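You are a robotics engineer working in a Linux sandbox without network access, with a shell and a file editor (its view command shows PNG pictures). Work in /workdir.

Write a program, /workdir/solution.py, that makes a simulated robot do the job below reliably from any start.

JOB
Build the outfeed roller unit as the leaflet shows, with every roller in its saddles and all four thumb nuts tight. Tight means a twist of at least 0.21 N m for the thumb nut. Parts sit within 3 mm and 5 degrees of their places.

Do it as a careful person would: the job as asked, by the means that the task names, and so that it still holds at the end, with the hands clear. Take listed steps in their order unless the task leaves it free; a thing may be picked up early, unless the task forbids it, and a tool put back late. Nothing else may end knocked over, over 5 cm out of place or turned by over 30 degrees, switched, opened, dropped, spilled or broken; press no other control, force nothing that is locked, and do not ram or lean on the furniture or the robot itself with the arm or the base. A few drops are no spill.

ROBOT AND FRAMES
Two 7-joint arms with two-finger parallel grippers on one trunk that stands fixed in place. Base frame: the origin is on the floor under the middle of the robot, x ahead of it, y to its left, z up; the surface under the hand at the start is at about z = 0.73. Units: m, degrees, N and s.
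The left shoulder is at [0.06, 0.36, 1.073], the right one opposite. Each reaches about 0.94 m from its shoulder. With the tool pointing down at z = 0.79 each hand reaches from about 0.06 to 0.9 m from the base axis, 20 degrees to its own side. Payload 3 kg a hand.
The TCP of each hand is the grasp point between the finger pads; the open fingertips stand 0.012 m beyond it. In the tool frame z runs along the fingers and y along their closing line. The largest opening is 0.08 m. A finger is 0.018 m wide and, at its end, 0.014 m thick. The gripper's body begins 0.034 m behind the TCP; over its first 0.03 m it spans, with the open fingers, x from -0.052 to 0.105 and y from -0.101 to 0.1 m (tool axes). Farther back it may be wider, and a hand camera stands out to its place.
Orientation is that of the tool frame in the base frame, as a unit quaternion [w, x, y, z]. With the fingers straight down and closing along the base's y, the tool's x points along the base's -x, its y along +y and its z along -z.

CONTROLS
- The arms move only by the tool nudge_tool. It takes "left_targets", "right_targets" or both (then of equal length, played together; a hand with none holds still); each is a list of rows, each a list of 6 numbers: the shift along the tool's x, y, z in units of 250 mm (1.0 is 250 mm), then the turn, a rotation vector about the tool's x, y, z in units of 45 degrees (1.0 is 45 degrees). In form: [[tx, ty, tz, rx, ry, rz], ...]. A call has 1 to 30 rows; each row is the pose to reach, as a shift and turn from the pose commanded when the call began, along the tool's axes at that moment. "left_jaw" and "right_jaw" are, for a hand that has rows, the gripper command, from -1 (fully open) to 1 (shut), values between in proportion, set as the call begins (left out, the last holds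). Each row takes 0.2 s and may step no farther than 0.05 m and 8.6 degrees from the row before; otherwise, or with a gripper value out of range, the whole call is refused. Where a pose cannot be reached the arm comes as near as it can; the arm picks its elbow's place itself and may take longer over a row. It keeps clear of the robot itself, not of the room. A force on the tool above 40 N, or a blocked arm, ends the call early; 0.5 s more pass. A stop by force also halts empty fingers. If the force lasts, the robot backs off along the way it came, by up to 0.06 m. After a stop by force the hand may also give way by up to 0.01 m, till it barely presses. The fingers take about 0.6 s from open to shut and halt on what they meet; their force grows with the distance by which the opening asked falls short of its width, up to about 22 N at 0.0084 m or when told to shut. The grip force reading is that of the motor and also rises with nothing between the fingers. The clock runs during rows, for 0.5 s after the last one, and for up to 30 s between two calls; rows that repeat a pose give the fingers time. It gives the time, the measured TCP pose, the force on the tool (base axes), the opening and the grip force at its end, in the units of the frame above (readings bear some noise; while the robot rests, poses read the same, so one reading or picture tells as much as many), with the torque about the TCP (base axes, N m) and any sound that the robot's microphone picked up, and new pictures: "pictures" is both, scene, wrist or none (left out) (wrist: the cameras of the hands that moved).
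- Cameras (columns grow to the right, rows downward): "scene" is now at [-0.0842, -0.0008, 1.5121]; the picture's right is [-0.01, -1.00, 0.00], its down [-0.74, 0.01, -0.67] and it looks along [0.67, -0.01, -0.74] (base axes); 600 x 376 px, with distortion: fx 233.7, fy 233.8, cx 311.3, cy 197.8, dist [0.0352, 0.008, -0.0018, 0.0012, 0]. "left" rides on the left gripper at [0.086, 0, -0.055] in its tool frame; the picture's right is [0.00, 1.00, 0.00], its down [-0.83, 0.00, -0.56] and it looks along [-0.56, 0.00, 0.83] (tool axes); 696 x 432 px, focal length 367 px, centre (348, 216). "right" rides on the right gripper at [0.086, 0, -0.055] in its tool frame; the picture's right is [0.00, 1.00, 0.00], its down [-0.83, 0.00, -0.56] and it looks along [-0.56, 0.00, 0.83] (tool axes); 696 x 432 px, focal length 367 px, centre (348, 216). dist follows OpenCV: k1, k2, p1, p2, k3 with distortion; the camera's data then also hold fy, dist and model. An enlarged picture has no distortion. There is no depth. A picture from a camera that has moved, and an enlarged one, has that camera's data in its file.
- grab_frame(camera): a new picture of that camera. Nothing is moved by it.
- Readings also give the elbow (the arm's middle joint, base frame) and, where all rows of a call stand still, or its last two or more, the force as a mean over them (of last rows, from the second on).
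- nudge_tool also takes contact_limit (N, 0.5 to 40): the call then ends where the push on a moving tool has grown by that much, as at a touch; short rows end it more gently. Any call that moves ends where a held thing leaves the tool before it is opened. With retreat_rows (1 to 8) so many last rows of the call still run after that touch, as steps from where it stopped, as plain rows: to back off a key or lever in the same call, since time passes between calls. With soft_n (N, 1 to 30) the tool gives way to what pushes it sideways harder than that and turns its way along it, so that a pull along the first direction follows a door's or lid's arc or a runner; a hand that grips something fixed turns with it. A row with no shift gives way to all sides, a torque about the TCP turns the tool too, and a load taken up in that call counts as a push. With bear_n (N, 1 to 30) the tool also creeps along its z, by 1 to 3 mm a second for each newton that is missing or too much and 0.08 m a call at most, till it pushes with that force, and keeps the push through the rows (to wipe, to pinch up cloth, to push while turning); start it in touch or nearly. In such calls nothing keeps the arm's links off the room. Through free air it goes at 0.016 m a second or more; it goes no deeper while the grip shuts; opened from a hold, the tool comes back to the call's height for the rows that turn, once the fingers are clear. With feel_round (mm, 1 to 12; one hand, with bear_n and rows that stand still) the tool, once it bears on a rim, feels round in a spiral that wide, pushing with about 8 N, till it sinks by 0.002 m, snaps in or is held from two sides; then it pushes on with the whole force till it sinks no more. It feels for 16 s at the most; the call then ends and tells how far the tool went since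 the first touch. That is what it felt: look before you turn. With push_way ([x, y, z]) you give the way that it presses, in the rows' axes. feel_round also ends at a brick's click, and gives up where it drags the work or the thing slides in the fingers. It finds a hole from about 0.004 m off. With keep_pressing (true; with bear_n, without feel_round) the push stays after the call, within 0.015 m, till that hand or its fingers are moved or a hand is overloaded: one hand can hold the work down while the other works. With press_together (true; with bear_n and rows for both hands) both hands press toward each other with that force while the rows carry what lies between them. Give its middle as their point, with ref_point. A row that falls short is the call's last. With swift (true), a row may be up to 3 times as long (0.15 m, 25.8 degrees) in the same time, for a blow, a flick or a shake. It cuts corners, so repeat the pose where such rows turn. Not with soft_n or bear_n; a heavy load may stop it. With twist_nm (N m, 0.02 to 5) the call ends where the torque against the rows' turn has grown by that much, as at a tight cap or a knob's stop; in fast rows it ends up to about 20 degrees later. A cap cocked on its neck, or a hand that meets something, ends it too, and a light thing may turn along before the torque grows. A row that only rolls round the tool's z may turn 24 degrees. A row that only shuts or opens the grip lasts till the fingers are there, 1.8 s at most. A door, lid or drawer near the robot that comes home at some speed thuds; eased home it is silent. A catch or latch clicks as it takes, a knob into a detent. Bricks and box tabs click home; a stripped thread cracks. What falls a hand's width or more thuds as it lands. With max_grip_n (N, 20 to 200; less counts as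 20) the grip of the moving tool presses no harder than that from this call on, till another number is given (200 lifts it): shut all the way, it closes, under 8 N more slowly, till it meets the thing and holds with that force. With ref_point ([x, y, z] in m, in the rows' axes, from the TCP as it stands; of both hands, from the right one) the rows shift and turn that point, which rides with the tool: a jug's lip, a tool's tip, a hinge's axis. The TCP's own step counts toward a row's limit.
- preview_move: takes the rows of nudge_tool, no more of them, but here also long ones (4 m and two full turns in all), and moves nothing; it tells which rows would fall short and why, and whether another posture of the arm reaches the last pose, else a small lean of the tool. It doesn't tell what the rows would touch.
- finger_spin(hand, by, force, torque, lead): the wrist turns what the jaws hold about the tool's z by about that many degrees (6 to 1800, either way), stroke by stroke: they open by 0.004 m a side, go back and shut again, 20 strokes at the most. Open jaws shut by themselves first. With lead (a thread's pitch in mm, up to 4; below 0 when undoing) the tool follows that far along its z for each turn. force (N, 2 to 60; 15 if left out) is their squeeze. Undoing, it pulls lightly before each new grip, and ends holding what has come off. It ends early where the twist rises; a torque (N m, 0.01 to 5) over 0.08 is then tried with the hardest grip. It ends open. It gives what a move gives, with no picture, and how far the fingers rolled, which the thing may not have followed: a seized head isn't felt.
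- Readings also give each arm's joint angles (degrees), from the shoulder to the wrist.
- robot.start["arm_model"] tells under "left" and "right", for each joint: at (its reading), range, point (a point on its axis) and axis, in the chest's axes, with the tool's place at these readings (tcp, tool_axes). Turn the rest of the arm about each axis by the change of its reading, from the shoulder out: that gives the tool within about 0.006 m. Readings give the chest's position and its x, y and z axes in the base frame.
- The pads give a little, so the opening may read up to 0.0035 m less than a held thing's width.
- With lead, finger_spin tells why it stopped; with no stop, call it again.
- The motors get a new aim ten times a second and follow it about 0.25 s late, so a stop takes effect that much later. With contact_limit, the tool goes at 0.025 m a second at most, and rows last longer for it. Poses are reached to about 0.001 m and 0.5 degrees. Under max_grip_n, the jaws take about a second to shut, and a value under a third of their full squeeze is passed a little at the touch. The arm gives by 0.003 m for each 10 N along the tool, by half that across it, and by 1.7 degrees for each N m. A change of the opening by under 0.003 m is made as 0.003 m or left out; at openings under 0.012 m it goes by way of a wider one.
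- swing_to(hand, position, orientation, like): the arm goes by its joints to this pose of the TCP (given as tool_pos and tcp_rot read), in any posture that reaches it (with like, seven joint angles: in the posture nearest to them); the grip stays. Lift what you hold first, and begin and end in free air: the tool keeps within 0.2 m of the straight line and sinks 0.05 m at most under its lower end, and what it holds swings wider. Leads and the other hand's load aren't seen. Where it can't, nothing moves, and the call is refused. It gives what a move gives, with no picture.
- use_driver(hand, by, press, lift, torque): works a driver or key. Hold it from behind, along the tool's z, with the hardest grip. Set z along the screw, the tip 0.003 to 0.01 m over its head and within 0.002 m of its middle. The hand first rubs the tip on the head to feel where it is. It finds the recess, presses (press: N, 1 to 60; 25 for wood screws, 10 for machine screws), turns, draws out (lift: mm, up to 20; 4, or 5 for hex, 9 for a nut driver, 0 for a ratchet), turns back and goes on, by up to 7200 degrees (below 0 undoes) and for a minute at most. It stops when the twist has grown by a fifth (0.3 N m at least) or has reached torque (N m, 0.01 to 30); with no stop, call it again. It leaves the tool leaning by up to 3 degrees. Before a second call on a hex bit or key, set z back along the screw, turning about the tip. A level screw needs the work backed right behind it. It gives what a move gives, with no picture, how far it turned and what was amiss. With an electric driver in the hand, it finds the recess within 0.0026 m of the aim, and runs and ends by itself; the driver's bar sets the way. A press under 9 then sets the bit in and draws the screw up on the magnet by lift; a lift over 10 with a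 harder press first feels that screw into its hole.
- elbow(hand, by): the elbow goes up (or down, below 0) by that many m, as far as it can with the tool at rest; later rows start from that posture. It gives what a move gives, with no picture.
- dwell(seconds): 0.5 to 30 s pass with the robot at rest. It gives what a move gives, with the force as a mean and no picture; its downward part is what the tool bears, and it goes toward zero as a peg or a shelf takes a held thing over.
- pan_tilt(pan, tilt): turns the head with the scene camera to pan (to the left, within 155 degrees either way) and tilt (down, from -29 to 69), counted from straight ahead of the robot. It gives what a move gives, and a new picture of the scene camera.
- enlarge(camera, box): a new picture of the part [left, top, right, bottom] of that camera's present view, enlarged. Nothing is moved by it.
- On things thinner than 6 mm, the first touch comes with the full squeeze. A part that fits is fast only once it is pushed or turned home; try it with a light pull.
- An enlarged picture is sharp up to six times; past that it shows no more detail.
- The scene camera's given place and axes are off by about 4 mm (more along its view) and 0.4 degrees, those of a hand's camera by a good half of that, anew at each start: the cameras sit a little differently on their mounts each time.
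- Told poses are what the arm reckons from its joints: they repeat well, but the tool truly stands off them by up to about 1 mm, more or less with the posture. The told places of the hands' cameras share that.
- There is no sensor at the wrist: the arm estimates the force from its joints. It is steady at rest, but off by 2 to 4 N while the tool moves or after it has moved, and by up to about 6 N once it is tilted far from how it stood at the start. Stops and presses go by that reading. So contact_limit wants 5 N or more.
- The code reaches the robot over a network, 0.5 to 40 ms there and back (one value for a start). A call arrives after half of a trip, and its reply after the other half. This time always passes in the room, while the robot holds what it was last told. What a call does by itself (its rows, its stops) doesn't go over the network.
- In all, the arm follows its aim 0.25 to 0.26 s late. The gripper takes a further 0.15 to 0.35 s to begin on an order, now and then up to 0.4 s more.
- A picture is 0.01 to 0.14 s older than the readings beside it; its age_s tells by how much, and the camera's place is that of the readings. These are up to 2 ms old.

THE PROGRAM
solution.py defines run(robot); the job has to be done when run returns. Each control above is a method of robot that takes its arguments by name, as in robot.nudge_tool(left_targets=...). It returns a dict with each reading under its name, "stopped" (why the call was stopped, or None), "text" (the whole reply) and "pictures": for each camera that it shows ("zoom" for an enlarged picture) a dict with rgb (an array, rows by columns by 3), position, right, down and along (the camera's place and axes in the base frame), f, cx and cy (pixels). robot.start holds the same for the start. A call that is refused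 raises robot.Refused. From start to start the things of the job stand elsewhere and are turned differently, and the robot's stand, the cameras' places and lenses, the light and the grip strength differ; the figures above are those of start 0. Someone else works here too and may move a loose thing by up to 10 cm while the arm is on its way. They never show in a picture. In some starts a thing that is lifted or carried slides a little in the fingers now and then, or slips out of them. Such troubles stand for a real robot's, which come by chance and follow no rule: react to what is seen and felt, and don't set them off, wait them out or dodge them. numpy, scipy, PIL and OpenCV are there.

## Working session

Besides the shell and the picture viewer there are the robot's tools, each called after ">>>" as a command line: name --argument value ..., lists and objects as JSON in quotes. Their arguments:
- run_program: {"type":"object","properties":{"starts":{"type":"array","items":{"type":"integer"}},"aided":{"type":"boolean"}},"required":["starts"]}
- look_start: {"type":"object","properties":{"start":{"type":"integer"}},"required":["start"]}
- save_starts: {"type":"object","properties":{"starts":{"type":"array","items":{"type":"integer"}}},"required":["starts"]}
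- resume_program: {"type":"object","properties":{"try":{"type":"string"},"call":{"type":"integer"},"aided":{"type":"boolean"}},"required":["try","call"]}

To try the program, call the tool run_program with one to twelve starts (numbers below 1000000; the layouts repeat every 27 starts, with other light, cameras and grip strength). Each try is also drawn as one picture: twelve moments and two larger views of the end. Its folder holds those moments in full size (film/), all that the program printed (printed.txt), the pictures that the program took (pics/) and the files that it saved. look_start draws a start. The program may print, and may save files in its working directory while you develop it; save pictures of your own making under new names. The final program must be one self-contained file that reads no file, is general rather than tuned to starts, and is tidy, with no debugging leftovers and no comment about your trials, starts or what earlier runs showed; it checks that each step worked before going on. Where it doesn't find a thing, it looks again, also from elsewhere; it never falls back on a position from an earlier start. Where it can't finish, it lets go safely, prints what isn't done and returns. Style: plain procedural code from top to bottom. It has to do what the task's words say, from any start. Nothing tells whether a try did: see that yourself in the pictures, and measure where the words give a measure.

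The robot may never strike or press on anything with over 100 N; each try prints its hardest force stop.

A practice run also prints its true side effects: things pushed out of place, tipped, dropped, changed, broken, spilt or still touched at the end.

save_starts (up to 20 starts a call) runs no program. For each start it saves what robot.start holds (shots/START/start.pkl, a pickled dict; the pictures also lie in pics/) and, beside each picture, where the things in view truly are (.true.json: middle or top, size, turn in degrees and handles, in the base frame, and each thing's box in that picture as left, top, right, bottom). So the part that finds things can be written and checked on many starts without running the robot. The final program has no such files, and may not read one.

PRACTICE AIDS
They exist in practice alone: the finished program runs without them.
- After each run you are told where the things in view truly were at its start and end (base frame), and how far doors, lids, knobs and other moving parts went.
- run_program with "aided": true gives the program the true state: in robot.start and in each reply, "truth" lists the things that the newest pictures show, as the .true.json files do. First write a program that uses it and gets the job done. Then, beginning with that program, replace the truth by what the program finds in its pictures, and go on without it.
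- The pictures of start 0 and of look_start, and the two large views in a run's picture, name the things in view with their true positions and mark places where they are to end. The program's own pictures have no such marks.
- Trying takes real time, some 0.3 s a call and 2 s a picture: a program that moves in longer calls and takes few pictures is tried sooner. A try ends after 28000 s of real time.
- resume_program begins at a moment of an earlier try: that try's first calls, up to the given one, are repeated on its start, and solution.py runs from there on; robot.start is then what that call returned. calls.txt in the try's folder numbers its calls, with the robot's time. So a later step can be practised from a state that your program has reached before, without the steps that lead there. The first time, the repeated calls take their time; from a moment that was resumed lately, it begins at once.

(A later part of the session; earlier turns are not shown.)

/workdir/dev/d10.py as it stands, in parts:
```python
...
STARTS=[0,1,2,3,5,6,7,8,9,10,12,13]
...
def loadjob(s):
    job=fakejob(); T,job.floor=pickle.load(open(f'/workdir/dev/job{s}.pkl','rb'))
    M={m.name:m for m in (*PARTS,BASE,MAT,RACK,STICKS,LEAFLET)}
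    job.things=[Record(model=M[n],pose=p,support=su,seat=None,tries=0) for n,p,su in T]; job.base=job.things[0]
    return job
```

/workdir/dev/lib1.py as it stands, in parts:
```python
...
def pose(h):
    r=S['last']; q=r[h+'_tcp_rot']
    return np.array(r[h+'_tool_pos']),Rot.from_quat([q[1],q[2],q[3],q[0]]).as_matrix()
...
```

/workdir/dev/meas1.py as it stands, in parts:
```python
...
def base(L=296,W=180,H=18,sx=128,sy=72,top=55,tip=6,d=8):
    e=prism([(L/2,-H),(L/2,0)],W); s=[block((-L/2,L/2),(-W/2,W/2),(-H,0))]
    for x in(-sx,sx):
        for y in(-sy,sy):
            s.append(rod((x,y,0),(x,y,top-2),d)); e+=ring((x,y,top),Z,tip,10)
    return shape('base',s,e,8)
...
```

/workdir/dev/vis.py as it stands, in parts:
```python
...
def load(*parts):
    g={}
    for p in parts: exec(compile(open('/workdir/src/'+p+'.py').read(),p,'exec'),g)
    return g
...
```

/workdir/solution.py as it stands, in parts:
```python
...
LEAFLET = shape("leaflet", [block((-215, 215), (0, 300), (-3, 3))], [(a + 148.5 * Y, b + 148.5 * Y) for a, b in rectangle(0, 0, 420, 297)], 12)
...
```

```bash
cd /workdir; cat src/f_*.py src/g_*.py src/h_*.py
```

```text
# ---------------------------------------------------------------- moving the arms

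HANDS = ("left", "right")
SIDE = {"left": 1, "right": -1}
DOWN = np.diag([-1.0, 1.0, -1.0])
FULL_OPENING = 0.08
WRIST_BACK, WRIST_ASIDE, ARM_LENGTH = 0.207, 0.088, 0.719


def other_hand(hand):
    return HANDS[hand == "left"]


def note(job, reply):
    job.readings.update(reply)
    return reply


def tool_pose(job, hand):
    w, x, y, z = job.readings[hand + "_tcp_rot"]
    return frame(job.readings[hand + "_tool_pos"], Rotation.from_quat([x, y, z, w]).as_matrix())


def opening(job, hand):
    return job.readings[hand + "_grip_width"]


def tool_turn(yaw=0, pitch=0):
    """Fingers down, with the camera towards the robot at yaw 0; pitch lifts the camera's side."""
    return turn(Z, yaw) @ DOWN @ turn(Y, pitch)


def coordinates(job, hand, poses):
    """Poses as place, lean (a rotation vector) and yaw, the yaw counted within the wrist's range of roll."""
    fingers = poses[..., :3, 2]
    lean = unit(np.cross(-Z, fingers)) * np.arccos(np.clip(-fingers[..., 2:], -1, 1))
    level = Rotation.from_rotvec(-lean).as_matrix() @ poses[..., :3, :3]
    middle = middle_yaw(job, hand, poses)
    yaw = middle + (np.degrees(np.arctan2(-level[..., 1, 0], -level[..., 0, 0])) - middle + 180) % 360 - 180
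    return np.concatenate([poses[..., :3, 3], lean, yaw[..., None]], axis=-1)


def middle_yaw(job, hand, poses):
    out = poses[..., :3, 3] - WRIST_BACK * poses[..., :3, 2] - job.shoulders[hand]
    return np.degrees(np.arctan2(out[..., 1], out[..., 0])) - 45 * SIDE[hand]


def between(job, hand, start, end, step=0.045, swing=8.0):
    """The poses that lead from one pose to another in steps of at most that many metres and degrees."""
    first, last = coordinates(job, hand, start), coordinates(job, hand, end)
    change = last - first
    count = int(max(np.linalg.norm(change[:3]) / step, (np.degrees(np.linalg.norm(change[3:6])) + abs(change[6])) / swing)) + 1
    steps = first + np.outer(np.arange(1, count + 1) / count, change)
    return list(frame(steps[:, :3], Rotation.from_rotvec(steps[:, 3:6]).as_matrix() @ tool_turn(steps[:, 6])))


def rows_to(job, hand, poses):
    relative = inverse(tool_pose(job, hand)) @ np.array(poses)
    return np.c_[relative[:, :3, 3] / 0.25, Rotation.from_matrix(relative[:, :3, :3]).as_rotvec(degrees=True) / 45].tolist()


def jaw_order(hand, width):
    return {} if width is None else {hand + "_jaw": float(np.clip(1 - 2 * width / FULL_OPENING, -1, 1))}


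def move(job, hand, *goals, width=None, step=0.045, **options):
    """Takes the tool through the goals. Tells whether it got to the last one without a stop."""
    poses = []
    for start, end in zip((tool_pose(job, hand),) + goals, goals):
        poses += between(job, hand, start, end, step)
    poses.append(poses[-1])
    for part in np.array_split(poses, (len(poses) + 29) // 30):
        rows = {hand + "_targets": rows_to(job, hand, part)}
        reply = note(job, job.robot.nudge_tool(**rows, **jaw_order(hand, width), **options))
        if reply["stopped"] or distance(tool_pose(job, hand), part[-1]) > 6 * MM:
            return False
    return True


def set_jaws(job, hand, width, **options):
    note(job, job.robot.nudge_tool(**{hand + "_targets": [[0] * 6]}, **jaw_order(hand, width), **options))
    return opening(job, hand)


# ---------------------------------------------------------------- reach and room

FINGER = np.r_[grid((-6, -2, 2, 6), (0, 5, 10, 14.5), (12,)), grid((-9, 9), (0, 5, 10, 14.5), (9, 2, -6)),
               grid((-10, 0, 10), (8, 21), (-15,)), grid((-11, 0, 11), (12, 27), (-25,))] * MM
PALM = np.r_[grid((-21, -7, 7, 21), np.linspace(-98, 98, 15), (-34,)), grid((-30, 30), np.linspace(-98, 98, 15), (-50, -90)),
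             grid((-50, -36), (-30, -15, 0, 15, 30), (-35, -75)),
             [(x, y, z) for y in (-12, 0, 12) for x, z in ((45, -62), (60, -62), (76, -60), (95, -47), (108, -68))],
             np.concatenate([48 * spokes(Z, 12) + (0, 0, z) for z in (-115, -150, -190)])] * MM
FOREARM = grid(np.arange(-0.03, 0.25, 0.025), np.arange(-0.1, 0.11, 0.025))


def wrist_of(job, hand, poses):
    fingers = poses[..., :3, 2]
    behind = poses[..., :3, 3] - WRIST_BACK * fingers
    return behind + WRIST_ASIDE * unit(np.cross(fingers, np.cross(job.shoulders[hand] - behind, fingers)))


def lean_of(poses):
    return np.degrees(np.arccos(np.clip(-poses[..., 2, 2], -1, 1)))


def strain(job, hand, poses):
    """How awkward tool poses are for an arm; infinite where it can't take them."""
    out = wrist_of(job, hand, poses) - job.shoulders[hand]
    stretch, lean = np.linalg.norm(out, axis=-1), lean_of(poses)
    roll = np.abs(coordinates(job, hand, poses)[..., 6] - middle_yaw(job, hand, poses))
    bend = np.degrees(np.arctan2(out[..., 2], np.hypot(out[..., 0], out[..., 1])) - np.arccos(np.minimum(stretch / ARM_LENGTH, 1))
                      - np.arctan2(poses[..., 2, 2], np.sum(poses[..., :2, 2] * unit(out[..., :2]), axis=-1)))
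    cost = ((lean / 25) ** 2 + (np.maximum(stretch - 0.68, 0) / 0.018) ** 2 + (np.maximum(roll - 90, 0) / 40) ** 2
            + np.maximum(15 - bend, 0) * lean / 400)
    possible = ((stretch < ARM_LENGTH - 2 * MM) & (stretch > 0.27) & (roll < 152) & (bend > -22) & (lean < 56)
                & (SIDE[hand] * poses[..., 1, 3] > -0.27))
    return np.where(possible, cost, np.inf)


def relief(job, without=None):
    """Maps of the height of all that is on the table, in cells of a millimetre: a fine one for the fingers, which
    leaves one thing out, and a coarse one for the rest of the hand."""
    heights = np.full(np.round(np.multiply(CELLS, CELL / MM)).astype(int), job.floor, np.float32)
    for thing in job.things:
        if thing is not without:
            emboss(heights, thing)
    fine = cv2.dilate(heights, np.ones((5, 5)))
    if without in job.things:
        emboss(heights, without)
    return Record(fine=fine, coarse=cv2.dilate(heights, np.ones((17, 17))))


def emboss(heights, thing):
    for solid in (moved_solid(solid, thing.pose) for solid in thing.model.solids):
        cells = (solid.corners[:, :2] - CORNER) / MM
        low, high = (np.clip(ends, 0, heights.shape).astype(int) for ends in (cells.min(0), cells.max(0) + 2))
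        x, y = (CORNER[i] + np.arange(low[i], high[i]) * MM for i in (0, 1))
        upward = solid.normals[:, 2] + 1e-6
        levels = (solid.offsets - x[:, None, None] * solid.normals[:, 0] - y[:, None] * solid.normals[:, 1]) / upward
        top, bottom = levels[..., upward > 0].min(-1), levels[..., upward < 0].max(-1)
        part = heights[low[0]:high[0], low[1]:high[1]]
        np.maximum(part, np.where(top > bottom, top, 0), out=part, casting="unsafe")


def heights_at(heights, points):
    cells = np.clip(np.round((points[..., :2] - CORNER) / MM).astype(int), 0, np.subtract(heights.shape, 1))
    return heights[cells[..., 0], cells[..., 1]]


def height_over(heights, points):
    return (points[..., 2] - heights_at(heights, points)).min(-1)


def finger_points(widths):
    one = FINGER + np.multiply.outer(np.divide(widths, 2), Y)[..., None, :]
    return np.concatenate([one, one * (1, -1, 1)], axis=-2)


def headroom(job, hand, maps, poses, widths):
    """How far the tool could sink from these poses before fingers, palm or forearm come too near to something."""
    wrist = wrist_of(job, hand, poses)[..., None, :]
    back = unit(job.shoulders[hand] - wrist)
    underside = wrist + FOREARM[:, :1] * back + FOREARM[:, 1:] * unit(np.cross(back, Z)) - 0.06 * Z
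    body = np.concatenate([apply(poses, PALM), underside], axis=-2)
    return np.minimum(height_over(maps.fine, apply(poses, finger_points(widths))) - 1.2 * MM, height_over(maps.coarse, body) - 3 * MM)


def park(job, hand):
    home = frame((0.35, 0.5 * SIDE[hand], 1.05), tool_turn())
    start = tool_pose(job, hand)
    if distance(start, home) > 0.02:
        move(job, hand, raised(start, max(0.95 - start[2, 3], 0)), home)


def room_for(job, hand, maps, poses, width):
    """The headroom of a hand, together with the part that it carries."""
    room = headroom(job, hand, maps, poses, width)
    if job.load is None:
        return room
    body = np.r_[job.load.model.points, job.load.model.corners]
    return np.minimum(room, height_over(maps.coarse, apply(poses @ job.load.held, body)))


def travel(job, hand, goal, width=None, clearance=-np.inf):
    """Parks the other arm and goes to a goal, which is raised till it has that clearance: straight if the way is
    short and free, otherwise up, across as low as things allow, and down."""
    park(job, other_hand(hand))
    start, maps = tool_pose(job, hand), relief(job)
    widest = max(opening(job, hand), width or 0)
    goal = raised(goal, max(clearance - room_for(job, hand, maps, goal, widest), 0))
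    way = np.array([start] + between(job, hand, start, goal, 0.006, 2))
    room = room_for(job, hand, maps, way, widest)
    if np.linalg.norm((goal - start)[:2, 3]) < 0.07 and room.min() > 6 * MM:
        return move(job, hand, goal, width=width, step=0.03)
    level = max((way[:, 2, 3] - room).max() + 0.018, job.floor + 0.085)
    return move(job, hand, *(raised(pose, max(level - pose[2, 3], 0)) for pose in (start, goal)), goal, width=width)


# ---------------------------------------------------------------- looking

def tool_view(job, hand, picture):
    """A view through a hand's camera, without the fingers, and with the tool's pose at that moment."""
    view = make_view(picture, job.corrections[hand])
    view.tool = view.pose @ inverse(job.mounts[hand] @ job.corrections[hand])
    half = opening(job, hand) / 2 / MM
    finger = [grid((-10.5, 10.5), half + np.array([-1, 16]), (-8, 13)),
              np.r_[grid((-11, 11), half + np.array([5, 17]), (-5,)), grid((-13, 13), half + np.array([11, 30]), (-25, -34))]]
    return masked_view(view, [apply(view.tool, corners * (1, side, 1) * MM) for corners in finger for side in (-1, 1)])


def in_tool_frame(view):
    return moved_view(view, inverse(view.tool))


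def snap(job, hand):
    return tool_view(job, hand, note(job, job.robot.grab_frame(camera=hand))["pictures"][hand])


def look_from(job, hand, pose):
    """A view from that pose, or from over it, with the empty fingers wide open."""
    travel(job, hand, pose, FULL_OPENING, clearance=0.012)
    if opening(job, hand) < FULL_OPENING - 2 * MM:
        set_jaws(job, hand, FULL_OPENING)
    return snap(job, hand)


def joined(left, right):
    """Two pictures side by side, the second made as bright as the first along the seam."""
    return np.hstack([left, right * np.median((left[:, -1] + 1.0) / (right[:, 0] + 1.0))])


def doubled_picture(job, hand):
    """A picture of twice the camera's resolution, put together from its four enlarged quarters."""
    high, wide = (size // 2 for size in job.lenses[hand].open.shape)
    quarters = [job.robot.enlarge(camera=hand, box=[left, top, left + wide, top + high])["pictures"]["zoom"]
                for top in (0, high) for left in (0, wide)]
    halves = [joined(left["rgb"], right["rgb"]).swapaxes(0, 1) for left, right in (quarters[:2], quarters[2:])]
    return {**quarters[0], "rgb": np.ascontiguousarray(joined(*halves).swapaxes(0, 1).clip(0, 255), np.uint8)}


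def calibrate(job, hand, pictures):
    """Finds how a hand's camera really sits, from where its pictures show the open fingers."""
    job.shots[hand] = (job.shots[hand] + pictures)[-8:]
    mount = job.mounts[hand]
    views = [moved_view(view, mount @ inverse(view.pose)) for view in map(make_view, job.shots[hand])]
    starts = frame(grid((-3.5, 0, 3.5), (-3.5, 0, 3.5), (-6, -2, 2, 6)) @ mount[:3, :3].T * MM)
    fingers = best_fit(views, FINGERS, starts, tolerance=0.15 * MM, reaches=(2.5, 1.6, 1, 0.6, 0.4, 0.3),
                       trust=(4, 4, 4, 0.2, 0.2, 0.2), prior=np.eye(4))
    job.corrections[hand] = inverse(mount) @ inverse(fingers.pose) @ mount


def viewpoints(job, points, height, need):
    """Hands and tool poses, at about that height, from which the cameras see each point as often as needed."""
    low, high = points.min(0) - 0.25 * height, points.max(0) + 0.25 * height
    eyes = np.c_[job.chance.uniform(low[:2], high[:2], (2500, 2)), np.full(2500, job.floor + height)]
    turned = tool_turn(job.chance.uniform(0, 360, 2500), job.chance.uniform(0, 35, 2500))
    maps, offers = relief(job), []
    for hand in HANDS:
        lens = job.lenses[hand]
        poses = frame(eyes - turned @ lens.eye, turned)
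        cost = strain(job, hand, poses)
        usable = cost < 4
        usable[usable] = headroom(job, hand, maps, poses[usable], FULL_OPENING) > 0.03
        seen = in_sight(lens, project(lens, apply(inverse(poses[usable]), points))[0])
        seen &= np.linalg.norm(points - eyes[usable, None], axis=-1) < 1.45 * height
        offers += zip([hand] * len(seen), poses[usable], eyes[usable], seen, 1 - 0.03 * cost[usable])
    hands, poses, eyes, seen, worth = (np.array(column) for column in zip(*offers))
    wanted, chosen = np.full(len(points), float(need)), []
    while len(chosen) < 16:
        gain = seen @ np.maximum(wanted, 0) * worth * np.where(hands == job.hand, 1.1, 1)
        if gain.max() < 0.04 * len(points):
            break
        best = gain.argmax()
        chosen.append((str(hands[best]), poses[best]))
        wanted -= seen[best]
        worth = worth * np.clip(np.linalg.norm(eyes - eyes[best], axis=-1) / (0.45 * height), 0, 1)
    return sorted(chosen, key=lambda choice: (choice[0] != job.hand, SIDE[choice[0]] * choice[1][1, 3]))


def look_over(job, points, height, need):
    """Views of the points from several places; from high up they are taken at double resolution."""
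    views = []
    for hand, group in itertools.groupby(viewpoints(job, points, height, need), key=lambda choice: choice[0]):
        job.hand, shots = hand, []
        for _, pose in group:
            if height < 0.25:
                views.append(look_from(job, hand, pose))
            else:
                travel(job, hand, pose, FULL_OPENING)
                shots.append(doubled_picture(job, hand))
        if shots:
            calibrate(job, hand, shots)
            views += [tool_view(job, hand, picture) for picture in shots]
    return views
```

```bash
cd /workdir; cat src/i_*.py; cat dev/d10.py dev/t_survey.py dev/vis.py dev/ed.py
```

```text
# ---------------------------------------------------------------- keeping track of the things

CONVINCING = 0.45


def things_of(job, model):
    return [thing for thing in job.things if thing.model is model]


def loose_parts(job, model):
    return [part for part in things_of(job, model) if part.seat is None]


def free_seats(job, model):
    return sorted(set(range(model.count)) - {part.seat for part in things_of(job, model)})


def others_than(job, thing):
    return [other for other in job.things if other is not thing]


def forget(job, part):
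    job.things, job.last_seen = others_than(job, part), part.pose[:3, 3]


def is_possible(job, part):
    """Tells whether a part can be where it seems: in a free seat, or not inside anything else."""
    points = apply(part.pose, np.r_[part.model.points, 0.5 * part.model.points])
    return part.seat is not None or all(
        inside(other.model, apply(inverse(other.pose), points), -1.5 * MM).mean() < 0.12
        and distance(other.pose, part.pose) > 0.01 for other in others_than(job, part))


def misfit(model, pose, goal):
    """How far a part's pose is from a goal: across and upwards in mm, and in degrees, its symmetries aside."""
    relative = inverse(goal) @ pose
    if model is ROLLER or model is NUT:
        axis = 0 if model is ROLLER else 2
        angle = np.degrees(np.arccos(min(abs(relative[0, 0]) if model is ROLLER else relative[axis, axis], 1)))
    else:
        angle = angle_of(relative[:3, :3] @ model.symmetries).min()
    shift = (pose - goal)[:3, 3] / MM
    return np.hypot(*shift[:2]), shift[2], angle


def settle(job, part):
    """Notes in which seat a part sits, if in any. A nut counts from the tip of its stud on."""
    part.seat = None
    for seat in free_seats(job, part.model):
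        across, up, angle = misfit(part.model, part.pose, job.base.pose @ part.model.seats[seat])
        if across < 2.5 and -3 < up < (10 if part.model is NUT else 2.5) and angle < (8 if part.model is NUT else 4.5):
            part.seat = seat


def spot(job, views, model, top):
    """Adds the missing parts of a kind that the views show; small ones are sought up to that height over the table.
    Each round takes the clearest finds, which then no longer draw seeds from the others."""
    for least in (0.56, CONVINCING):
        if len(views) < 2 or len(things_of(job, model)) == model.count:
            return
        known = [apply(thing.pose, solid.corners + 2 * MM * np.sign(solid.corners - solid.corners.mean(0)))
                 for thing in job.things if thing.seat is None and thing.model not in (BASE, MAT)
                 for solid in thing.model.solids]
        rest, finds = [masked_view(view, known) for view in views], []
        for seed in outline_seeds(rest, model) if model.outline else tint_seeds(rest, model, relief(job), top):
            find = identify(views, model, seed, job.things)
            if find and find.support > least and has_tint(views, find):
                finds.append(find)
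                add_part(job, find, 0.62)
            if len(things_of(job, model)) == model.count:
                return
        for find in sorted(finds, key=lambda find: -find.support):
            add_part(job, find, least)


def add_part(job, find, least):
    if find.support > least and len(things_of(job, find.model)) < find.model.count and find not in job.things:
        settle(job, find)
        if is_possible(job, find):
            job.things.append(find)


def find_again(job, views, part, more_starts=()):
    """Measures a part anew where it should be. If it isn't there, it is forgotten and sought elsewhere in the views."""
    others = others_than(job, part)
    found = best_fit(views, part.model, [part.pose, *more_starts], others, trust=(5, 5, 5, 10, 10, 10))
    if found.support < 0.6 or not part.model.outline:
        level = turn(Z, np.degrees(np.arctan2(part.pose[1, 0], part.pose[0, 0])))
        rival = identify(views, part.model, frame(part.pose[:3, 3], level), others)
        if rival and rival.support > found.support + 0.02:
            found = rival
    if found.support > CONVINCING:
        part.pose = found.pose
        settle(job, part)
        if is_possible(job, part):
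            return True
    forget(job, part)
    spot(job, views, part.model, 0.08)
    return False


def put_base(job, pose):
    """Notes the base's pose; what is built on it goes along."""
    for part in job.things:
        if part.seat is not None:
            part.pose = pose @ inverse(job.base.pose) @ part.pose
    job.base.pose = pose


def measure_unit(job, views):
    """Measures the base with all that is built on it, most finely by the last view. Tells whether it is there."""
    built = [part for part in job.things if part.seat is not None and part.model is not NUT]
    whole = compound([(BASE, np.eye(4))] + [(part.model, part.model.seats[part.seat]) for part in built])
    screens = [part for part in job.things if part.model in PARTS and part not in built]
    rough = best_fit(views, whole, [job.base.pose], screens, reaches=(4, 3, 2, 1.2, 0.8), trust=(4, 4, 2, 0.4, 0.4, 1.5))
    if rough.support < 0.35:
        return False
    put_base(job, fit(views[-1:], whole, rough.pose, (1.2, 0.8, 0.6), (1, 1, 0.6, 0.1, 0.1, 0.2), screens=screens))
    return True


def area(middle, half_x, half_y):
    return np.r_[middle[:2], TABLE + 0.015] + grid(np.linspace(-half_x, half_x, 9), np.linspace(-half_y, half_y, 19), (0,))


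def find_obstacle(job, views, model, starts, reaches, trust):
    """Seeks a thing that only stands in the way, from rough starts."""
    job.things = [thing for thing in job.things if thing.model is not model]
    found = best_fit(views, model, starts, job.things, 2.5 * MM, reaches=reaches, trust=trust)
    if found.support > 0.35:
        job.things.append(found)


def overview(job):
    """Finds the middle of the work and the leaflet, roughly, with the head's camera."""
    high, wide = note(job, job.robot.pan_tilt(pan=0, tilt=40))["pictures"]["scene"]["rgb"].shape[:2]
    box = [wide * 2 // 9, high * 2 // 9, wide * 7 // 9, high * 7 // 9]
    view = make_view(job.robot.enlarge(camera="scene", box=box)["pictures"]["zoom"])
    middle = outline_seeds([view], BASE)[0][:3, 3]
    places = grid(np.arange(0.25, 0.4, 0.03), np.arange(-0.16, 0.17, 0.04), (0,)) + np.r_[middle[:2], TABLE + 0.129]
    starts = combined(frame(places), frame(rotation=turns(Z, (-97, -90, -83)) @ turn(X, 60)))
    find_obstacle(job, [view], LEAFLET, starts, (25, 15, 8, 4), (30, 30, 1, 0.5, 0.5, 8))
    return middle


def survey(job, middle, half_x=0.23, half_y=0.47):
    """Looks over the table from high up and finds all loose things afresh. Tells whether the base was found."""
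    views = look_over(job, area(middle, half_x, half_y), 0.33, 3)
    finds = [identify(views, BASE, seed, ()) for seed in outline_seeds(views, BASE)[:6]]
    base = max((find for find in finds if find), key=lambda find: find.support, default=None)
    if base is None or base.support < CONVINCING:
        return False
    job.base = job.base or base
    poses = base.pose @ frame(rotation=HALF_TURNS)
    put_base(job, poses[np.argmax(poses[:, :3, 0] @ job.base.pose[:3, 0])])
    job.things = [job.base] + [thing for thing in job.things if thing.seat is not None or thing.model is LEAFLET]
    for leaflet in things_of(job, LEAFLET):
        leaflet.pose = fit(views, LEAFLET, leaflet.pose, (8, 5, 3), (8, 8, 1, 0.5, 0.5, 2))
    starts = job.base.pose @ frame(grid((-0.04, 0, 0.04), (-0.04, 0, 0.04), (-0.018,)))
    find_obstacle(job, views, MAT, starts, (25, 15, 8, 4, 2.5), (40, 40, 0.5, 0.1, 0.1, 5))
    job.floor = min(thing.pose[2, 3] + thing.model.corners[:, 2].min() for thing in [job.base] + things_of(job, MAT))
    for model in (KEEPER, RAIL, ROLLER):
        spot(job, views, model, 0.035)
    for mat in things_of(job, MAT):
        for model, aside in ((RACK, 0.28), (STICKS, 0.34)):
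            starts = mat.pose @ frame(grid((-aside, aside), (-0.02, 0, 0.02), (model.size[2] / 2,)), turn(Z, 90 * (model is STICKS)))
            find_obstacle(job, views, model, starts, (8, 5, 3), (15, 15, 0.5, 0.1, 0.1, 2))
    for model in (NUT, SADDLE):
        spot(job, views, model, 0.035)
    return True


def search(job, model):
    """Seeks a part of this kind: around the place where one was lost, then all over the table, then further out."""
    if job.last_seen is not None:
        spot(job, look_over(job, area(job.last_seen, 0.12, 0.12), 0.2, 3), model, 0.08)
        job.last_seen = None
    for half_x, half_y in ((0.23, 0.47), (0.33, 0.6)):
        if not loose_parts(job, model) and free_seats(job, model):
            spot(job, look_over(job, area(job.base.pose[:3, 3], half_x, half_y), 0.33, 3), model, 0.08)
import sys; sys.path.insert(0,'/workdir/dev')
from vis import *
import glob,os
g={}
for f in sorted(glob.glob('/workdir/src/*.py')): exec(compile(open(f).read(),f,'exec'),g)
globals().update(g)
STARTS=[0,1,2,3,5,6,7,8,9,10,12,13]
def raw(s):
    d=pickle.load(open(f'/workdir/runs/010_start{s}/data.pkl','rb'))
    for h,p,t in d['shots']:
        im=cv2.imdecode(p['rgb'],1); H,W=432,696
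        hs=[joined(im[t:t+H,:W],im[t:t+H,W:]).swapaxes(0,1) for t in (0,H)]
        p['rgb']=np.ascontiguousarray(joined(*hs).swapaxes(0,1)).clip(0,255).astype(np.uint8)
    return d
def fakejob():
    return Record(corrections={h:np.eye(4) for h in HANDS},readings={h+'_grip_width':.08 for h in HANDS},things=[],mounts={h:frame((.0856,0,-.0545),turn(Y,-34.18)@turn(Z,90)) for h in HANDS},shots={h:[] for h in HANDS},floor=TABLE,base=None,load=None,last_seen=None,hand='right',chance=np.random.default_rng(0),shoulders={h:np.array([.06,.36*SIDE[h],1.073]) for h in HANDS})
def data(s):
    d=raw(s); job=fakejob()
    for h in HANDS: calibrate(job,h,[p for hh,p,t in d['shots'] if hh==h])
    V=[tool_view(job,h,p) for h,p,t in d['shots']]
    for v,(h,p,t) in zip(V,d['shots']): v.hand=h; v.rgb=p['rgb']
    return job,V,d
def loadjob(s):
    job=fakejob(); T,job.floor=pickle.load(open(f'/workdir/dev/job{s}.pkl','rb'))
    M={m.name:m for m in (*PARTS,BASE,MAT,RACK,STICKS,LEAFLET)}
    job.things=[Record(model=M[n],pose=p,support=su,seat=None,tries=0) for n,p,su in T]; job.base=job.things[0]
    return job
import sys; sys.path.insert(0,'/workdir/dev')
from d10 import *
np.set_printoptions(precision=3,suppress=True,linewidth=200)
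for s in map(int,sys.argv[1:]):
    job,V,d=data(s); t0=time.time()
    g['look_over']=lambda *a:V; g['park']=lambda *a:None
    job.robot=Record(pan_tilt=lambda **k:dict(pictures=dict(scene=d['scene'])),enlarge=lambda **k:dict(pictures=dict(zoom=d['scene'])))
    mid=overview(job); t1=time.time()
    survey(job,mid); print('start',s,'%.0f+%.0fs'%(t1-t0,time.time()-t1),'floor %.4f'%job.floor,end=' ')
    for m in (LEAFLET,):
        for t in things_of(job,m): print(m.name[:4],'%.2f'%t.support,np.round((t.pose-job.base.pose)[:3,3]*1e3).astype(int),end=' ')
    for m in (BASE,)+PARTS:
        T=[t for t in d['truth'] if m.name.split()[-1] in t['name']]
        print(m.name[:3],*['%.0f'%(100*t.support)+('' if len(T)<m.count or min(np.linalg.norm(t.pose[:3,3]-u['centre']) for u in T)<.005 else '!') for t in things_of(job,m)],'' if len(things_of(job,m))==m.count else 'MISSING',end='| ')
    print(flush=True)
    pickle.dump(([(t.model.name,t.pose,t.support) for t in job.things],job.floor),open(f'/workdir/dev/job{s}.pkl','wb'))
import pickle,json,glob,sys,time
def load(*parts):
    g={}
    for p in parts: exec(compile(open('/workdir/src/'+p+'.py').read(),p,'exec'),g)
    return g
def loadpic(path):
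    import cv2
    d=json.load(open(path+'.json')); d['rgb']=cv2.imread(path+'.png')[:,:,::-1].copy(); return d
def draw(g,view,things,im=None,scale=1,col=(255,0,0)):
    import cv2,numpy as np
    if im is None: im=cv2.resize(view.rgb,None,fx=scale,fy=scale,interpolation=cv2.INTER_CUBIC)
    for m,pose in things:
        P,T,v=(a[0] for a in g['visible_edges'](m,pose[None],view.eye))
        h=min(m.spacing*.2,.0006)
        a=g['project'](view,P[v]-T[v]*h)[0]; b=g['project'](view,P[v]+T[v]*h)[0]
        for p,q in zip(a,b):
            if np.abs(p).max()>5000: continue
            cv2.line(im,tuple((((p+.5)*scale-.5)*16).astype(int)),tuple((((q+.5)*scale-.5)*16).astype(int)),col,1,cv2.LINE_AA,4)
    return im
def sheet(path,ims,nc):
    import cv2,numpy as np
    H=max(i.shape[0] for i in ims);W=max(i.shape[1] for i in ims)
    ims=[np.pad(i,((0,H-i.shape[0]),(0,W-i.shape[1]),(0,0))) for i in ims]
    while len(ims)%nc: ims.append(ims[0]*0)
    cv2.imwrite(path,np.vstack([np.hstack(ims[i:i+nc]) for i in range(0,len(ims),nc)])[:,:,::-1])
def sub(f,old,new):
    f='/workdir/src/'+f if '/' not in f else f
    s=open(f).read(); assert old in s,(f,old[:60]); open(f,'w').write(s.replace(old,new))
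def span(f,a,b,new):
    f='/workdir/src/'+f if '/' not in f else f
    s=open(f).read(); i=s.index(a); j=s.index(b,i) if b else len(s); open(f,'w').write(s[:i]+new+s[j:])
```

View /workdir/start0/pics/000_scene.png

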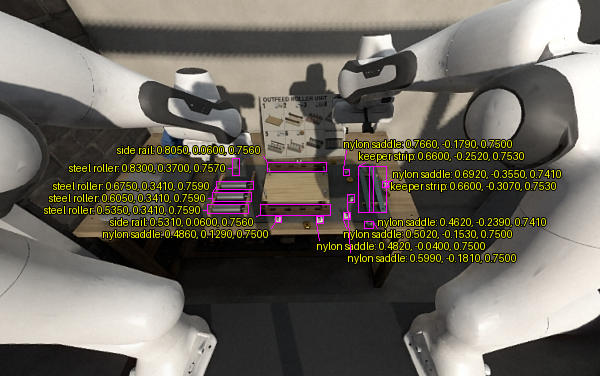

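```bash
cd /workdir; cat dev/exp2.py dev/exp3.py dev/exp4.py; ls v runs | head -100; python3 -c "
import pickle
d=pickle.load(open('shots/0/start.pkl','rb'))
print(d.keys()); print(d['arm_model']['left'].keys()); print(d['arm_model']['left'])
print({k:(v if k!='rgb' else v.shape) for k,v in d['pictures']['left'].items()})
"; cat shots/0/*scene*.true.json | head -c 1500
```

```text
def tr(r,name):
    for t in r.get('truth',[]) or []:
        if name in t['name']: print('   ',t['name'],t['centre'],t['yaw'],t.get('tilt'))
def P(p,yaw=0,pitch=0,roll=0): return frame(p,turn(Z,yaw)@DOWN@turn(X,roll)@turn(Y,pitch))
def go(job,h,*g,**kw):
    ok=move(job,h,*g,**kw); m=tool_pose(job,h); r=job.readings
    print(h,ok,r['t'],'err',np.round((m-g[-1])[:3,3]*1e3,1),np.round(Rotation.from_matrix(m[:3,:3]@g[-1][:3,:3].T).as_rotvec(degrees=True),2),'w',r[h+'_grip_width'],'F',r[h+'_contact_force'],r[h+'_joint angles'],(r['stopped'] or '')[:60])
def prev(job,h,*goals):
    r=job.robot.preview_move(**{h+'_targets':rows_to(job,h,goals)}); print({k:v for k,v in r.items()})
def pnp(job,h,a,b,w0,w1,entry,name,off=(0,0,0),z=.87):
    up=lambda p:shifted(p,(0,0,z-p[2,3]))
    go(job,h,up(a),width=w0); go(job,h,shifted(a,(0,0,.02)),pictures='wrist'); go(job,h,a,contact_limit=8)
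    print('grip',set_jaws(job,h,0,pictures='wrist'))
    b=shifted(b,off)
    go(job,h,up(a),pictures='wrist'); go(job,h,up(b),shifted(b,(0,0,entry+.004)),pictures='wrist')
    go(job,h,shifted(b,(0,0,-.004)),contact_limit=6,pictures='both'); tr(job.readings,name)
    if w1:
        set_jaws(job,h,w1); go(job,h,up(b),pictures='both'); tr(job.readings,name)
def run(robot):
    job=Record(robot=robot,readings=dict(robot.start),aim={},shoulders={h:np.array([.06,.36*SIDE[h],1.073]) for h in HANDS})
    for h in HANDS: follow_aim(job,h)
    xb,yb=.668,.06
    park=lambda h:go(job,h,P((.35,.5*SIDE[h],1.05)))
    park('left'); h='right'
    prev(job,h,P((.805,yb,.86),90),P((.805,yb,.755),90)); prev(job,h,P((.531,yb,.86),90),P((.531,yb,.755),90));prev(job,h,P((.531,yb,.86),90),P((.531,yb,.755),180),P((.531,yb,.755),270))
    pnp(job,h,P((.531,yb,.755),90),P((xb-.074,yb,.773),90),.05,.04,.052,'rail',(.001,.001,0))
    park('right'); h='left'
    pnp(job,h,P((.805,yb,.755),-90,0,-8),P((xb+.074,yb,.773),-90),.05,.04,.052,'rail',(0,0,0))
    park('left'); h='right'
    pnp(job,h,P((.502,-.153,.761),95),P((xb-.074,yb-.031,.791),90),.04,.026,.01,'saddle',(.0015,0,0))
    pnp(job,h,P((.599,-.181,.761),25),P((xb+.074,yb-.031,.791),90),.04,.026,.01,'saddle',(0,.0015,0))
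    park('right'); h='left'
    pnp(job,h,P((.535,.341,.759),-90),P((xb,yb-.031,.785),0),.052,.043,.011,'roller',(0.001,0.001,0))
    park('left'); h='right'
    pnp(job,h,P((.66,-.252,.761),0),P((xb-.074,yb,.803),90),.036,.03,.018,'keeper',(0,0,0))
    pnp(job,h,P((.461,.01,.746),90),P((xb-.074,yb-.128,.8235),90),.05,0,.004,'nut',(0,0,0))
    for i in range(3):
        r=note(job,robot.finger_spin(hand=h,by=1800,force=15,torque=.3,lead=1.25)); print(r['text']); print([k for k in r]); follow_aim(job,h)
        r=robot.grab_frame(camera=h); tr(r,'nut')
    go(job,h,shifted(job.aim[h],(0,0,.05)),pictures='both'); tr(job.readings,'nut')
    print(' '*3000)

def run(robot):
    job=Record(robot=robot,readings=dict(robot.start),aim={},shoulders={h:np.array([.06,.36*SIDE[h],1.073]) for h in HANDS})
    h='right'
    def show(tag):
        r=job.readings; R=tool_pose(job,h)
        print(tag,r['t'],'yaw %.1f'%np.degrees(np.arctan2(R[1,0],R[0,0])),'M',r[h+'_moment'],'w',r[h+'_grip_width'],r[h+'_tool_pos'],r[h+'_joint angles'][-1],r['stopped'])
    def roll(a,n=1,**kw):
        note(job,robot.nudge_tool(right_targets=[[0,0,0,0,0,a/45*(i+1)/n] for i in range(n)]+[[0,0,0,0,0,a/45]],**kw)); show('roll %g'%a)
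    show('start')
    roll(3);roll(3);roll(-3);roll(-3)
    set_jaws(job,h,0); show('grip')
    for i in range(8): roll(-2)
    for i in range(6): roll(-4)
    for i in range(22): roll(3)
    set_jaws(job,h,.04); show('open')
    for t in (.3,.45,.6):
        r=note(job,robot.finger_spin(hand=h,by=360,force=15,torque=t,lead=1.25)); print(t,r['fingers rolled'],r['strokes'],r['text'].splitlines()[-1]); show('spun')

import pickle,time
def begin(robot):
    job = Record(robot=robot, readings=dict(robot.start), corrections={hand: np.eye(4) for hand in HANDS}, calibrated=set(),
                 things=[], hand="right", chance=np.random.default_rng(0))
    job.shoulders = {hand: np.add(robot.start["arm_model"][hand]["point"][0], robot.start["chest position"]) for hand in HANDS}
    job.lenses = {hand: moved_view(tool_view(job, hand, robot.start["pictures"][hand], tool_pose(job, hand)), inverse(tool_pose(job, hand))) for hand in HANDS}
    return job
def run(robot):
    job=begin(robot); t0=time.time(); T={}
    def tr(r):
        for t in r.get('truth') or []: T[t['name'],tuple(t['centre'])]=t
    for h in HANDS: park(job,h)
    r=note(job,robot.pan_tilt(pan=0,tilt=48)); tr(r)
    H,W=r['pictures']['scene']['rgb'].shape[:2]
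    sp=robot.enlarge(camera='scene',box=[W//4,H//4,W*3//4,H*3//4])['pictures']['zoom']
    seed=outline_seeds([make_view(sp)],BASE)[0]; print('seed',seed[:3,3],seed[:2,0],time.time()-t0)
    job.base=Record(model=BASE,pose=seed); job.things=[job.base]
    pts=np.r_[seed[:2,3],.745]+grid(np.arange(-.22,.23,.055),np.arange(-.48,.44,.05),(0,))
    shots=[]
    for h,p in viewpoints(job,pts,.33,3):
        ok=travel(job,h,p,width=FULL_OPENING); r=robot.grab_frame(camera=h); tr(r)
        shots.append((h,doubled_picture(job,h,robot.start['pictures'][h]),tool_pose(job,h)))
        print(h,ok,job.readings['t'],np.round(p[:3,3],2),np.round(coordinates(job,h,p)[6]),job.readings[h+'_joint angles'],round(time.time()-t0,1))
    for h in HANDS: set_jaws(job,h,0); print(job.readings[h+'_finger_force'])
    for i,(h,p,t) in enumerate(shots): p['rgb']=cv2.imencode('.png',p['rgb'])[1]
    pickle.dump(dict(shots=shots,scene=sp,seed=seed,truth=list(T.values())),open('data.pkl','wb'))
    print(' '*3000)
runs:
002_start0
003_start0
004_start0
005_start0
005_start1
005_start2
005_start3
005_start5
005_start6
006_start0
006_start1
006_start10
006_start11
006_start12
006_start2
006_start3
006_start4
006_start5
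006_start6
006_start8
006_start9
007_start0
008_start0
009_start0
010_start0
010_start1
010_start10
010_start12
010_start13
010_start2
010_start3
010_start5
010_start6
010_start7
010_start8
010_start9

v:
a.png
b.png
c.png
m0.png
m12.png
m6.png
dict_keys(['stopped', 'text', 't', 'left_tool_pos', 'left_tcp_rot', 'left_contact_force', 'left_moment', 'left_grip_width', 'left_finger_force', 'left_joint angles', 'left_elbow', 'right_tool_pos', 'right_tcp_rot', 'right_contact_force', 'right_moment', 'right_grip_width', 'right_finger_force', 'right_joint angles', 'right_elbow', 'chest position', 'chest axes', 'head pan, tilt', 'pictures', 'arm_model'])
dict_keys(['at', 'range', 'point', 'axis', 'slides', 'tcp', 'tool_axes'])
{'at': [5.18, -8.93, 4.92, 137.65, 1.06, 51.25, 9.49], 'range': [[-164.0, 164.0], [-99.0, 99.0], [-164.0, 164.0], [6.0, 174.0], [-164.0, 164.0], [-33.0, 179.0], [-209.0, 119.0]], 'point': [[0.06, 0.36, 0.0], [0.06, 0.36, 0.0], [0.0111, 0.3644, 0.3122], [0.0914, 0.3501, 0.3249], [0.4375, 0.2912, 0.1489], [0.4375, 0.2912, 0.1489], [0.5243, 0.2768, 0.0419]], 'axis': [[0.0, 0.0, -1.0], [0.0902, 0.9959, 0.0], [0.1547, -0.014, -0.9879], [0.1742, 0.9846, 0.0133], [-0.7694, 0.1277, 0.6259], [0.1628, 0.9867, -0.0012], [0.0001, 0.0012, 1.0]], 'slides': [False, False, False, False, False, False, False], 'tcp': [0.5243, 0.2766, -0.0581], 'tool_axes': [[-1.0, -0.0021, 0.0001], [-0.0021, 1.0, -0.0012], [-0.0001, -0.0012, -1.0]]}
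{'position': array([0.4393, 0.2765, 1.0694]), 'right': array([-0.0019,  1.    , -0.001 ]), 'down': array([0.8268, 0.0021, 0.5624]), 'along': array([ 5.624e-01,  3.000e-04, -8.268e-01]), 'f': 366.6, 'cx': 348.0, 'cy': 216.0, 'age_s': 0.039, 'rgb': (432, 696, 3)}cat: 'shots/0/*scene*.true.json': No such file or directory
```

```bash
cd /workdir; grep -v '^ *$' runs/009_start0/printed.txt | cut -c1-200 | tail -48; grep -v '^ *$' runs/008_start0/printed.txt | grep -i -A1 -E 'stroke|stopp|rolled|nut' | cut -c1-400 | tail -30; cat runs/008_start0/calls.txt | tail -12 | cut -c1-200; cat > /tmp/q.py <<'E'
import sys; sys.path.insert(0,'/workdir/dev')
from d10 import *
for s in STARTS:
    j=loadjob(s); print(s,np.round(j.base.pose[:3,3],3),[(t.model.name[:4],np.round((t.pose-j.base.pose)[:3,3],3).tolist()) for t in j.things if t.model in (LEAFLET,MAT)])
E
python3 /tmp/q.py
```

```text
roll 3 278.4 yaw -114.0 M [0.05, -0.31, -0.08] w 0.0427 [0.5953, -0.0686, 0.8214] -28.4 None
roll 3 279.3 yaw -116.7 M [0.21, -0.22, -0.03] w 0.0427 [0.5953, -0.0686, 0.8213] -26.0 None
roll -3 280.2 yaw -113.8 M [0.09, -0.36, -0.15] w 0.0427 [0.5953, -0.0686, 0.8213] -28.5 None
roll -3 281.1 yaw -110.9 M [0.05, -0.46, -0.07] w 0.0427 [0.5952, -0.0684, 0.8213] -31.0 None
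grip 282.8 yaw -110.7 M [0.03, -0.44, 0.08] w 0.0277 [0.5952, -0.0685, 0.8213] -31.2 None
roll -2 283.7 yaw -109.1 M [0.15, -0.34, -0.18] w 0.0275 [0.5952, -0.0684, 0.8213] -32.6 None
roll -2 284.6 yaw -107.2 M [0.0, -0.3, -0.26] w 0.0275 [0.5951, -0.0684, 0.8213] -34.2 None
roll -2 285.5 yaw -105.2 M [0.13, -0.12, -0.3] w 0.0275 [0.5951, -0.0685, 0.8213] -36.1 None
roll -2 286.4 yaw -103.5 M [0.32, -0.28, -0.33] w 0.0275 [0.5951, -0.0685, 0.8213] -37.6 None
roll -2 287.3 yaw -101.4 M [0.12, -0.47, -0.47] w 0.0275 [0.5951, -0.0685, 0.8214] -39.5 None
roll -2 288.3 yaw -99.2 M [0.04, -0.54, -0.33] w 0.0275 [0.5951, -0.0685, 0.8214] -41.4 None
roll -2 289.2 yaw -97.3 M [0.27, -0.21, -0.25] w 0.0275 [0.5951, -0.0685, 0.8214] -43.1 None
roll -2 290.1 yaw -94.9 M [0.3, -0.41, -0.29] w 0.0275 [0.5951, -0.0685, 0.8214] -45.1 None
roll -4 291.0 yaw -91.1 M [0.21, -0.23, -0.09] w 0.0275 [0.595, -0.0685, 0.8214] -48.5 None
roll -4 291.9 yaw -86.9 M [0.14, -0.17, -0.27] w 0.0275 [0.595, -0.0685, 0.8214] -52.3 None
roll -4 292.8 yaw -83.1 M [0.2, -0.63, -0.18] w 0.0275 [0.595, -0.0685, 0.8214] -55.9 None
roll -4 293.8 yaw -78.8 M [0.19, -0.32, -0.05] w 0.0275 [0.595, -0.0684, 0.8214] -59.2 None
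roll -4 294.7 yaw -74.9 M [0.22, -0.37, -0.14] w 0.0275 [0.5949, -0.0684, 0.8214] -62.6 None
roll -4 295.6 yaw -70.9 M [0.16, -0.34, -0.1] w 0.0275 [0.5949, -0.0684, 0.8215] -66.5 None
roll 3 296.5 yaw -73.7 M [0.29, -0.23, -0.05] w 0.0275 [0.595, -0.0684, 0.8215] -63.9 None
roll 3 297.4 yaw -76.9 M [0.29, -0.31, -0.08] w 0.0275 [0.595, -0.0684, 0.8215] -61.1 None
roll 3 298.3 yaw -79.8 M [0.25, -0.12, -0.05] w 0.0275 [0.595, -0.0684, 0.8214] -58.6 None
roll 3 299.2 yaw -82.7 M [0.16, -0.28, -0.03] w 0.0275 [0.595, -0.0684, 0.8214] -56.1 None
roll 3 300.2 yaw -85.7 M [0.19, -0.39, -0.13] w 0.0275 [0.5951, -0.0684, 0.8214] -53.5 None
roll 3 301.1 yaw -88.5 M [0.2, -0.39, 0.04] w 0.0275 [0.5951, -0.0685, 0.8214] -51.0 None
roll 3 302.0 yaw -91.8 M [0.18, -0.26, -0.01] w 0.0275 [0.5951, -0.0683, 0.8213] -47.8 None
roll 3 302.9 yaw -94.6 M [0.23, -0.27, 0.13] w 0.0275 [0.5951, -0.0684, 0.8213] -45.3 None
roll 3 303.8 yaw -97.7 M [0.27, -0.38, 0.06] w 0.0275 [0.5951, -0.0684, 0.8213] -42.7 None
roll 3 304.8 yaw -100.6 M [0.32, -0.4, 0.11] w 0.0275 [0.5951, -0.0683, 0.8213] -40.2 None
roll 3 305.7 yaw -103.4 M [0.04, -0.35, 0.13] w 0.0275 [0.5952, -0.0683, 0.8213] -37.7 None
roll 3 306.6 yaw -106.3 M [0.23, -0.14, 0.19] w 0.0275 [0.5952, -0.0685, 0.8213] -35.3 None
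roll 3 307.5 yaw -109.4 M [0.02, -0.35, 0.28] w 0.0277 [0.5952, -0.0683, 0.8213] -32.5 None
roll 3 308.4 yaw -112.3 M [-0.05, -0.33, 0.25] w 0.028 [0.5954, -0.0682, 0.8213] -30.0 None
roll 3 309.3 yaw -115.4 M [0.29, -0.19, 0.01] w 0.0283 [0.5952, -0.0683, 0.8213] -27.0 None
roll 3 310.2 yaw -118.4 M [0.04, -0.23, 0.21] w 0.0285 [0.5953, -0.0683, 0.8212] -24.3 None
roll 3 311.2 yaw -121.4 M [0.19, -0.32, 0.03] w 0.0286 [0.5954, -0.0681, 0.8212] -21.6 None
roll 3 312.1 yaw -124.5 M [0.1, -0.39, 0.0] w 0.0286 [0.5954, -0.0683, 0.8212] -19.1 None
roll 3 313.0 yaw -127.6 M [0.13, -0.34, -0.11] w 0.0286 [0.5954, -0.0683, 0.8212] -16.3 None
roll 3 313.9 yaw -130.5 M [0.12, -0.29, -0.17] w 0.0285 [0.5955, -0.0682, 0.8212] -13.7 None
roll 3 314.8 yaw -133.5 M [0.25, -0.48, 0.0] w 0.0285 [0.5955, -0.0684, 0.8212] -11.2 None
roll 3 315.8 yaw -136.8 M [0.03, -0.44, -0.05] w 0.028 [0.5955, -0.0685, 0.8211] -8.3 None
open 316.9 yaw -136.8 M [0.1, -0.37, -0.01] w 0.04 [0.5955, -0.0685, 0.8211] -8.3 None
0.3 2.0 2 stopped: the twist at the wrist rose to the torque asked for
spun 328.5 yaw -145.9 M [0.23, -0.24, -0.04] w 0.0437 [0.5956, -0.0686, 0.8212] 0.2 the twist at the wrist rose to the torque asked for
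0.45 360.0 4 strokes: 4
spun 360.6 yaw -146.7 M [-0.02, -0.22, -0.13] w 0.0426 [0.5951, -0.0691, 0.821] -2.0 None
0.6 360.0 4 strokes: 4
spun 391.4 yaw -147.4 M [0.03, -0.35, -0.08] w 0.0426 [0.594, -0.068, 0.8205] -0.9 None
right False 63.0 err [ 0.9  0.1 12.4] [-0.16  0.    0.16] w 0.0157 F [-1.9, -1.2, 0.5] [24.9, 67.4, 9.3, 51.9, -9.9, 61.4, -56.9] stopped in row 1 (right hand): the force on the tool changed
    nylon saddle [0.462, -0.239, 0.741] 62.0 0
--
left False 82.5 err [ 0.1 -0.1  3.5] [0.   0.23 0.11] w 0.035 F [-1.0, -0.6, -2.6] [40.0, 48.7, -13.4, 90.5, 15.1, 42.7, 19.8] stopped in row 1 (left hand): the force on the tool changed 
    steel roller [0.669, 0.03, 0.785] 90.0 0
--
right False 100.3 err [-0.5  0.2  4.2] [-0.24  0.08  0.16] w 0.0218 F [-0.6, -1.5, 3.7] [19.9, 46.0, 20.9, 94.8, -22.0, 43.5, -39.0] stopped in row 1 (right hand): the force on the tool changed
    keeper strip [0.594, 0.061, 0.795] 90.0 0
--
right False 106.5 err [0.  0.7 4.9] [-0.   -0.16  0.08] w 0.0498 F [-1.8, -2.2, 0.6] [22.0, 36.3, 17.8, 124.1, -27.6, 23.3, -27.8] stopped in row 1 (right hand): the force on the tool changed
grip 0.0282
--
right False 111.8 err [-0.5 -0.8  9.2] [ 0.24  0.08 -0.16] w 0.0275 F [-0.5, -2.9, 1.3] [7.2, 32.9, 21.6, 113.8, -19.2, 36.7, -48.7] stopped in row 1 (right hand): the force on the tool changed
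t: 173.6
--
fingers rolled: 1090.0
strokes: 7
['stopped', 'text', 't', 'left_tool_pos', 'left_tcp_rot', 'left_contact_force', 'left_mean force', 'left_moment', 'left_grip_width', 'left_finger_force', 'left_joint angles', 'left_elbow', 'right_tool_pos', 'right_tcp_rot', 'right_contact_force', 'right_mean force', 'right_moment', 'right_grip_width', 'right_finger_force', 'right_joint angles', 'right_elbow', 'chest position', 'chest axes', 'head 
t: 233.7
--
fingers rolled: 900.0
strokes: 6
['stopped', 'text', 't', 'left_tool_pos', 'left_tcp_rot', 'left_contact_force', 'left_mean force', 'left_moment', 'left_grip_width', 'left_finger_force', 'left_joint angles', 'left_elbow', 'right_tool_pos', 'right_tcp_rot', 'right_contact_force', 'right_mean force', 'right_moment', 'right_grip_width', 'right_finger_force', 'right_joint angles', 'right_elbow', 'chest position', 'chest axes', 'head 
t: 277.5
--
fingers rolled: 244.0
strokes: 5
stopped: the twist at the wrist rose to the torque asked for
['stopped', 'text', 't', 'left_tool_pos', 'left_tcp_rot', 'left_contact_force', 'left_mean force', 'left_moment', 'left_grip_width', 'left_finger_force', 'left_joint angles', 'left_elbow', 'right_tool_pos', 'right_tcp_rot', 'right_contact_force', 'right_mean force', 'right_moment', 'right_grip_width', 'right_finger_force', 'right_joint angles', 'right_elbow', 'chest position', 'chest axes', 'head 
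right True 278.4 err [-0.1 -0.5 -0.6] [0. 0. 0.] w 0.0427 F [-2.9, -0.8, -0.8] [13.5, 27.0, 15.7, 114.0, -11.8, 40.8, -32.7] 
65 106.5 s nudge_tool
66 108.1 s nudge_tool
67 109.2 s nudge_tool
68 110.8 s nudge_tool
69 111.8 s nudge_tool
70 173.6 s finger_spin
71 173.6 s grab_frame
72 233.7 s finger_spin
73 233.7 s grab_frame
74 277.5 s finger_spin
75 277.5 s grab_frame
76 278.4 s nudge_tool
0 [0.668 0.06  0.757] [('leaf', [0.314, -0.038, 0.104]), ('mat', [-0.007, -0.0, -0.019])]
1 [0.567 0.06  0.756] [('leaf', [0.321, 0.069, 0.103]), ('mat', [-0.008, 0.0, -0.019])]
2 [0.717 0.06  0.756] [('leaf', [0.32, -0.011, 0.104]), ('mat', [-0.007, 0.0, -0.019])]
3 [ 0.718 -0.091  0.756] [('leaf', [0.327, -0.031, 0.103]), ('mat', [-0.008, -0.0, -0.019])]
5 [0.667 0.059 0.756] [('leaf', [0.317, -0.026, 0.102]), ('mat', [-0.008, 0.001, -0.019])]
6 [0.618 0.11  0.758] [('leaf', [0.306, 0.056, 0.101]), ('mat', [-0.008, -0.0, -0.019])]
7 [0.668 0.06  0.758] [('leaf', [0.345, 0.043, 0.102]), ('mat', [-0.008, 0.0, -0.02])]
8 [ 0.619 -0.039  0.757] [('leaf', [0.329, 0.058, 0.102]), ('mat', [-0.008, 0.0, -0.019])]
9 [ 0.568 -0.039  0.757] [('leaf', [0.318, -0.038, 0.103]), ('mat', [-0.008, -0.001, -0.019])]
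10 [ 0.718 -0.039  0.757] [('leaf', [0.3, -0.029, 0.104]), ('mat', [-0.008, -0.001, -0.018])]
12 [0.617 0.01  0.756] [('leaf', [0.299, -0.032, 0.105]), ('mat', [-0.008, 0.0, -0.019])]
13 [0.667 0.06  0.757] [('leaf', [0.315, -0.04, 0.103]), ('mat', [-0.008, -0.0, -0.019])]
```

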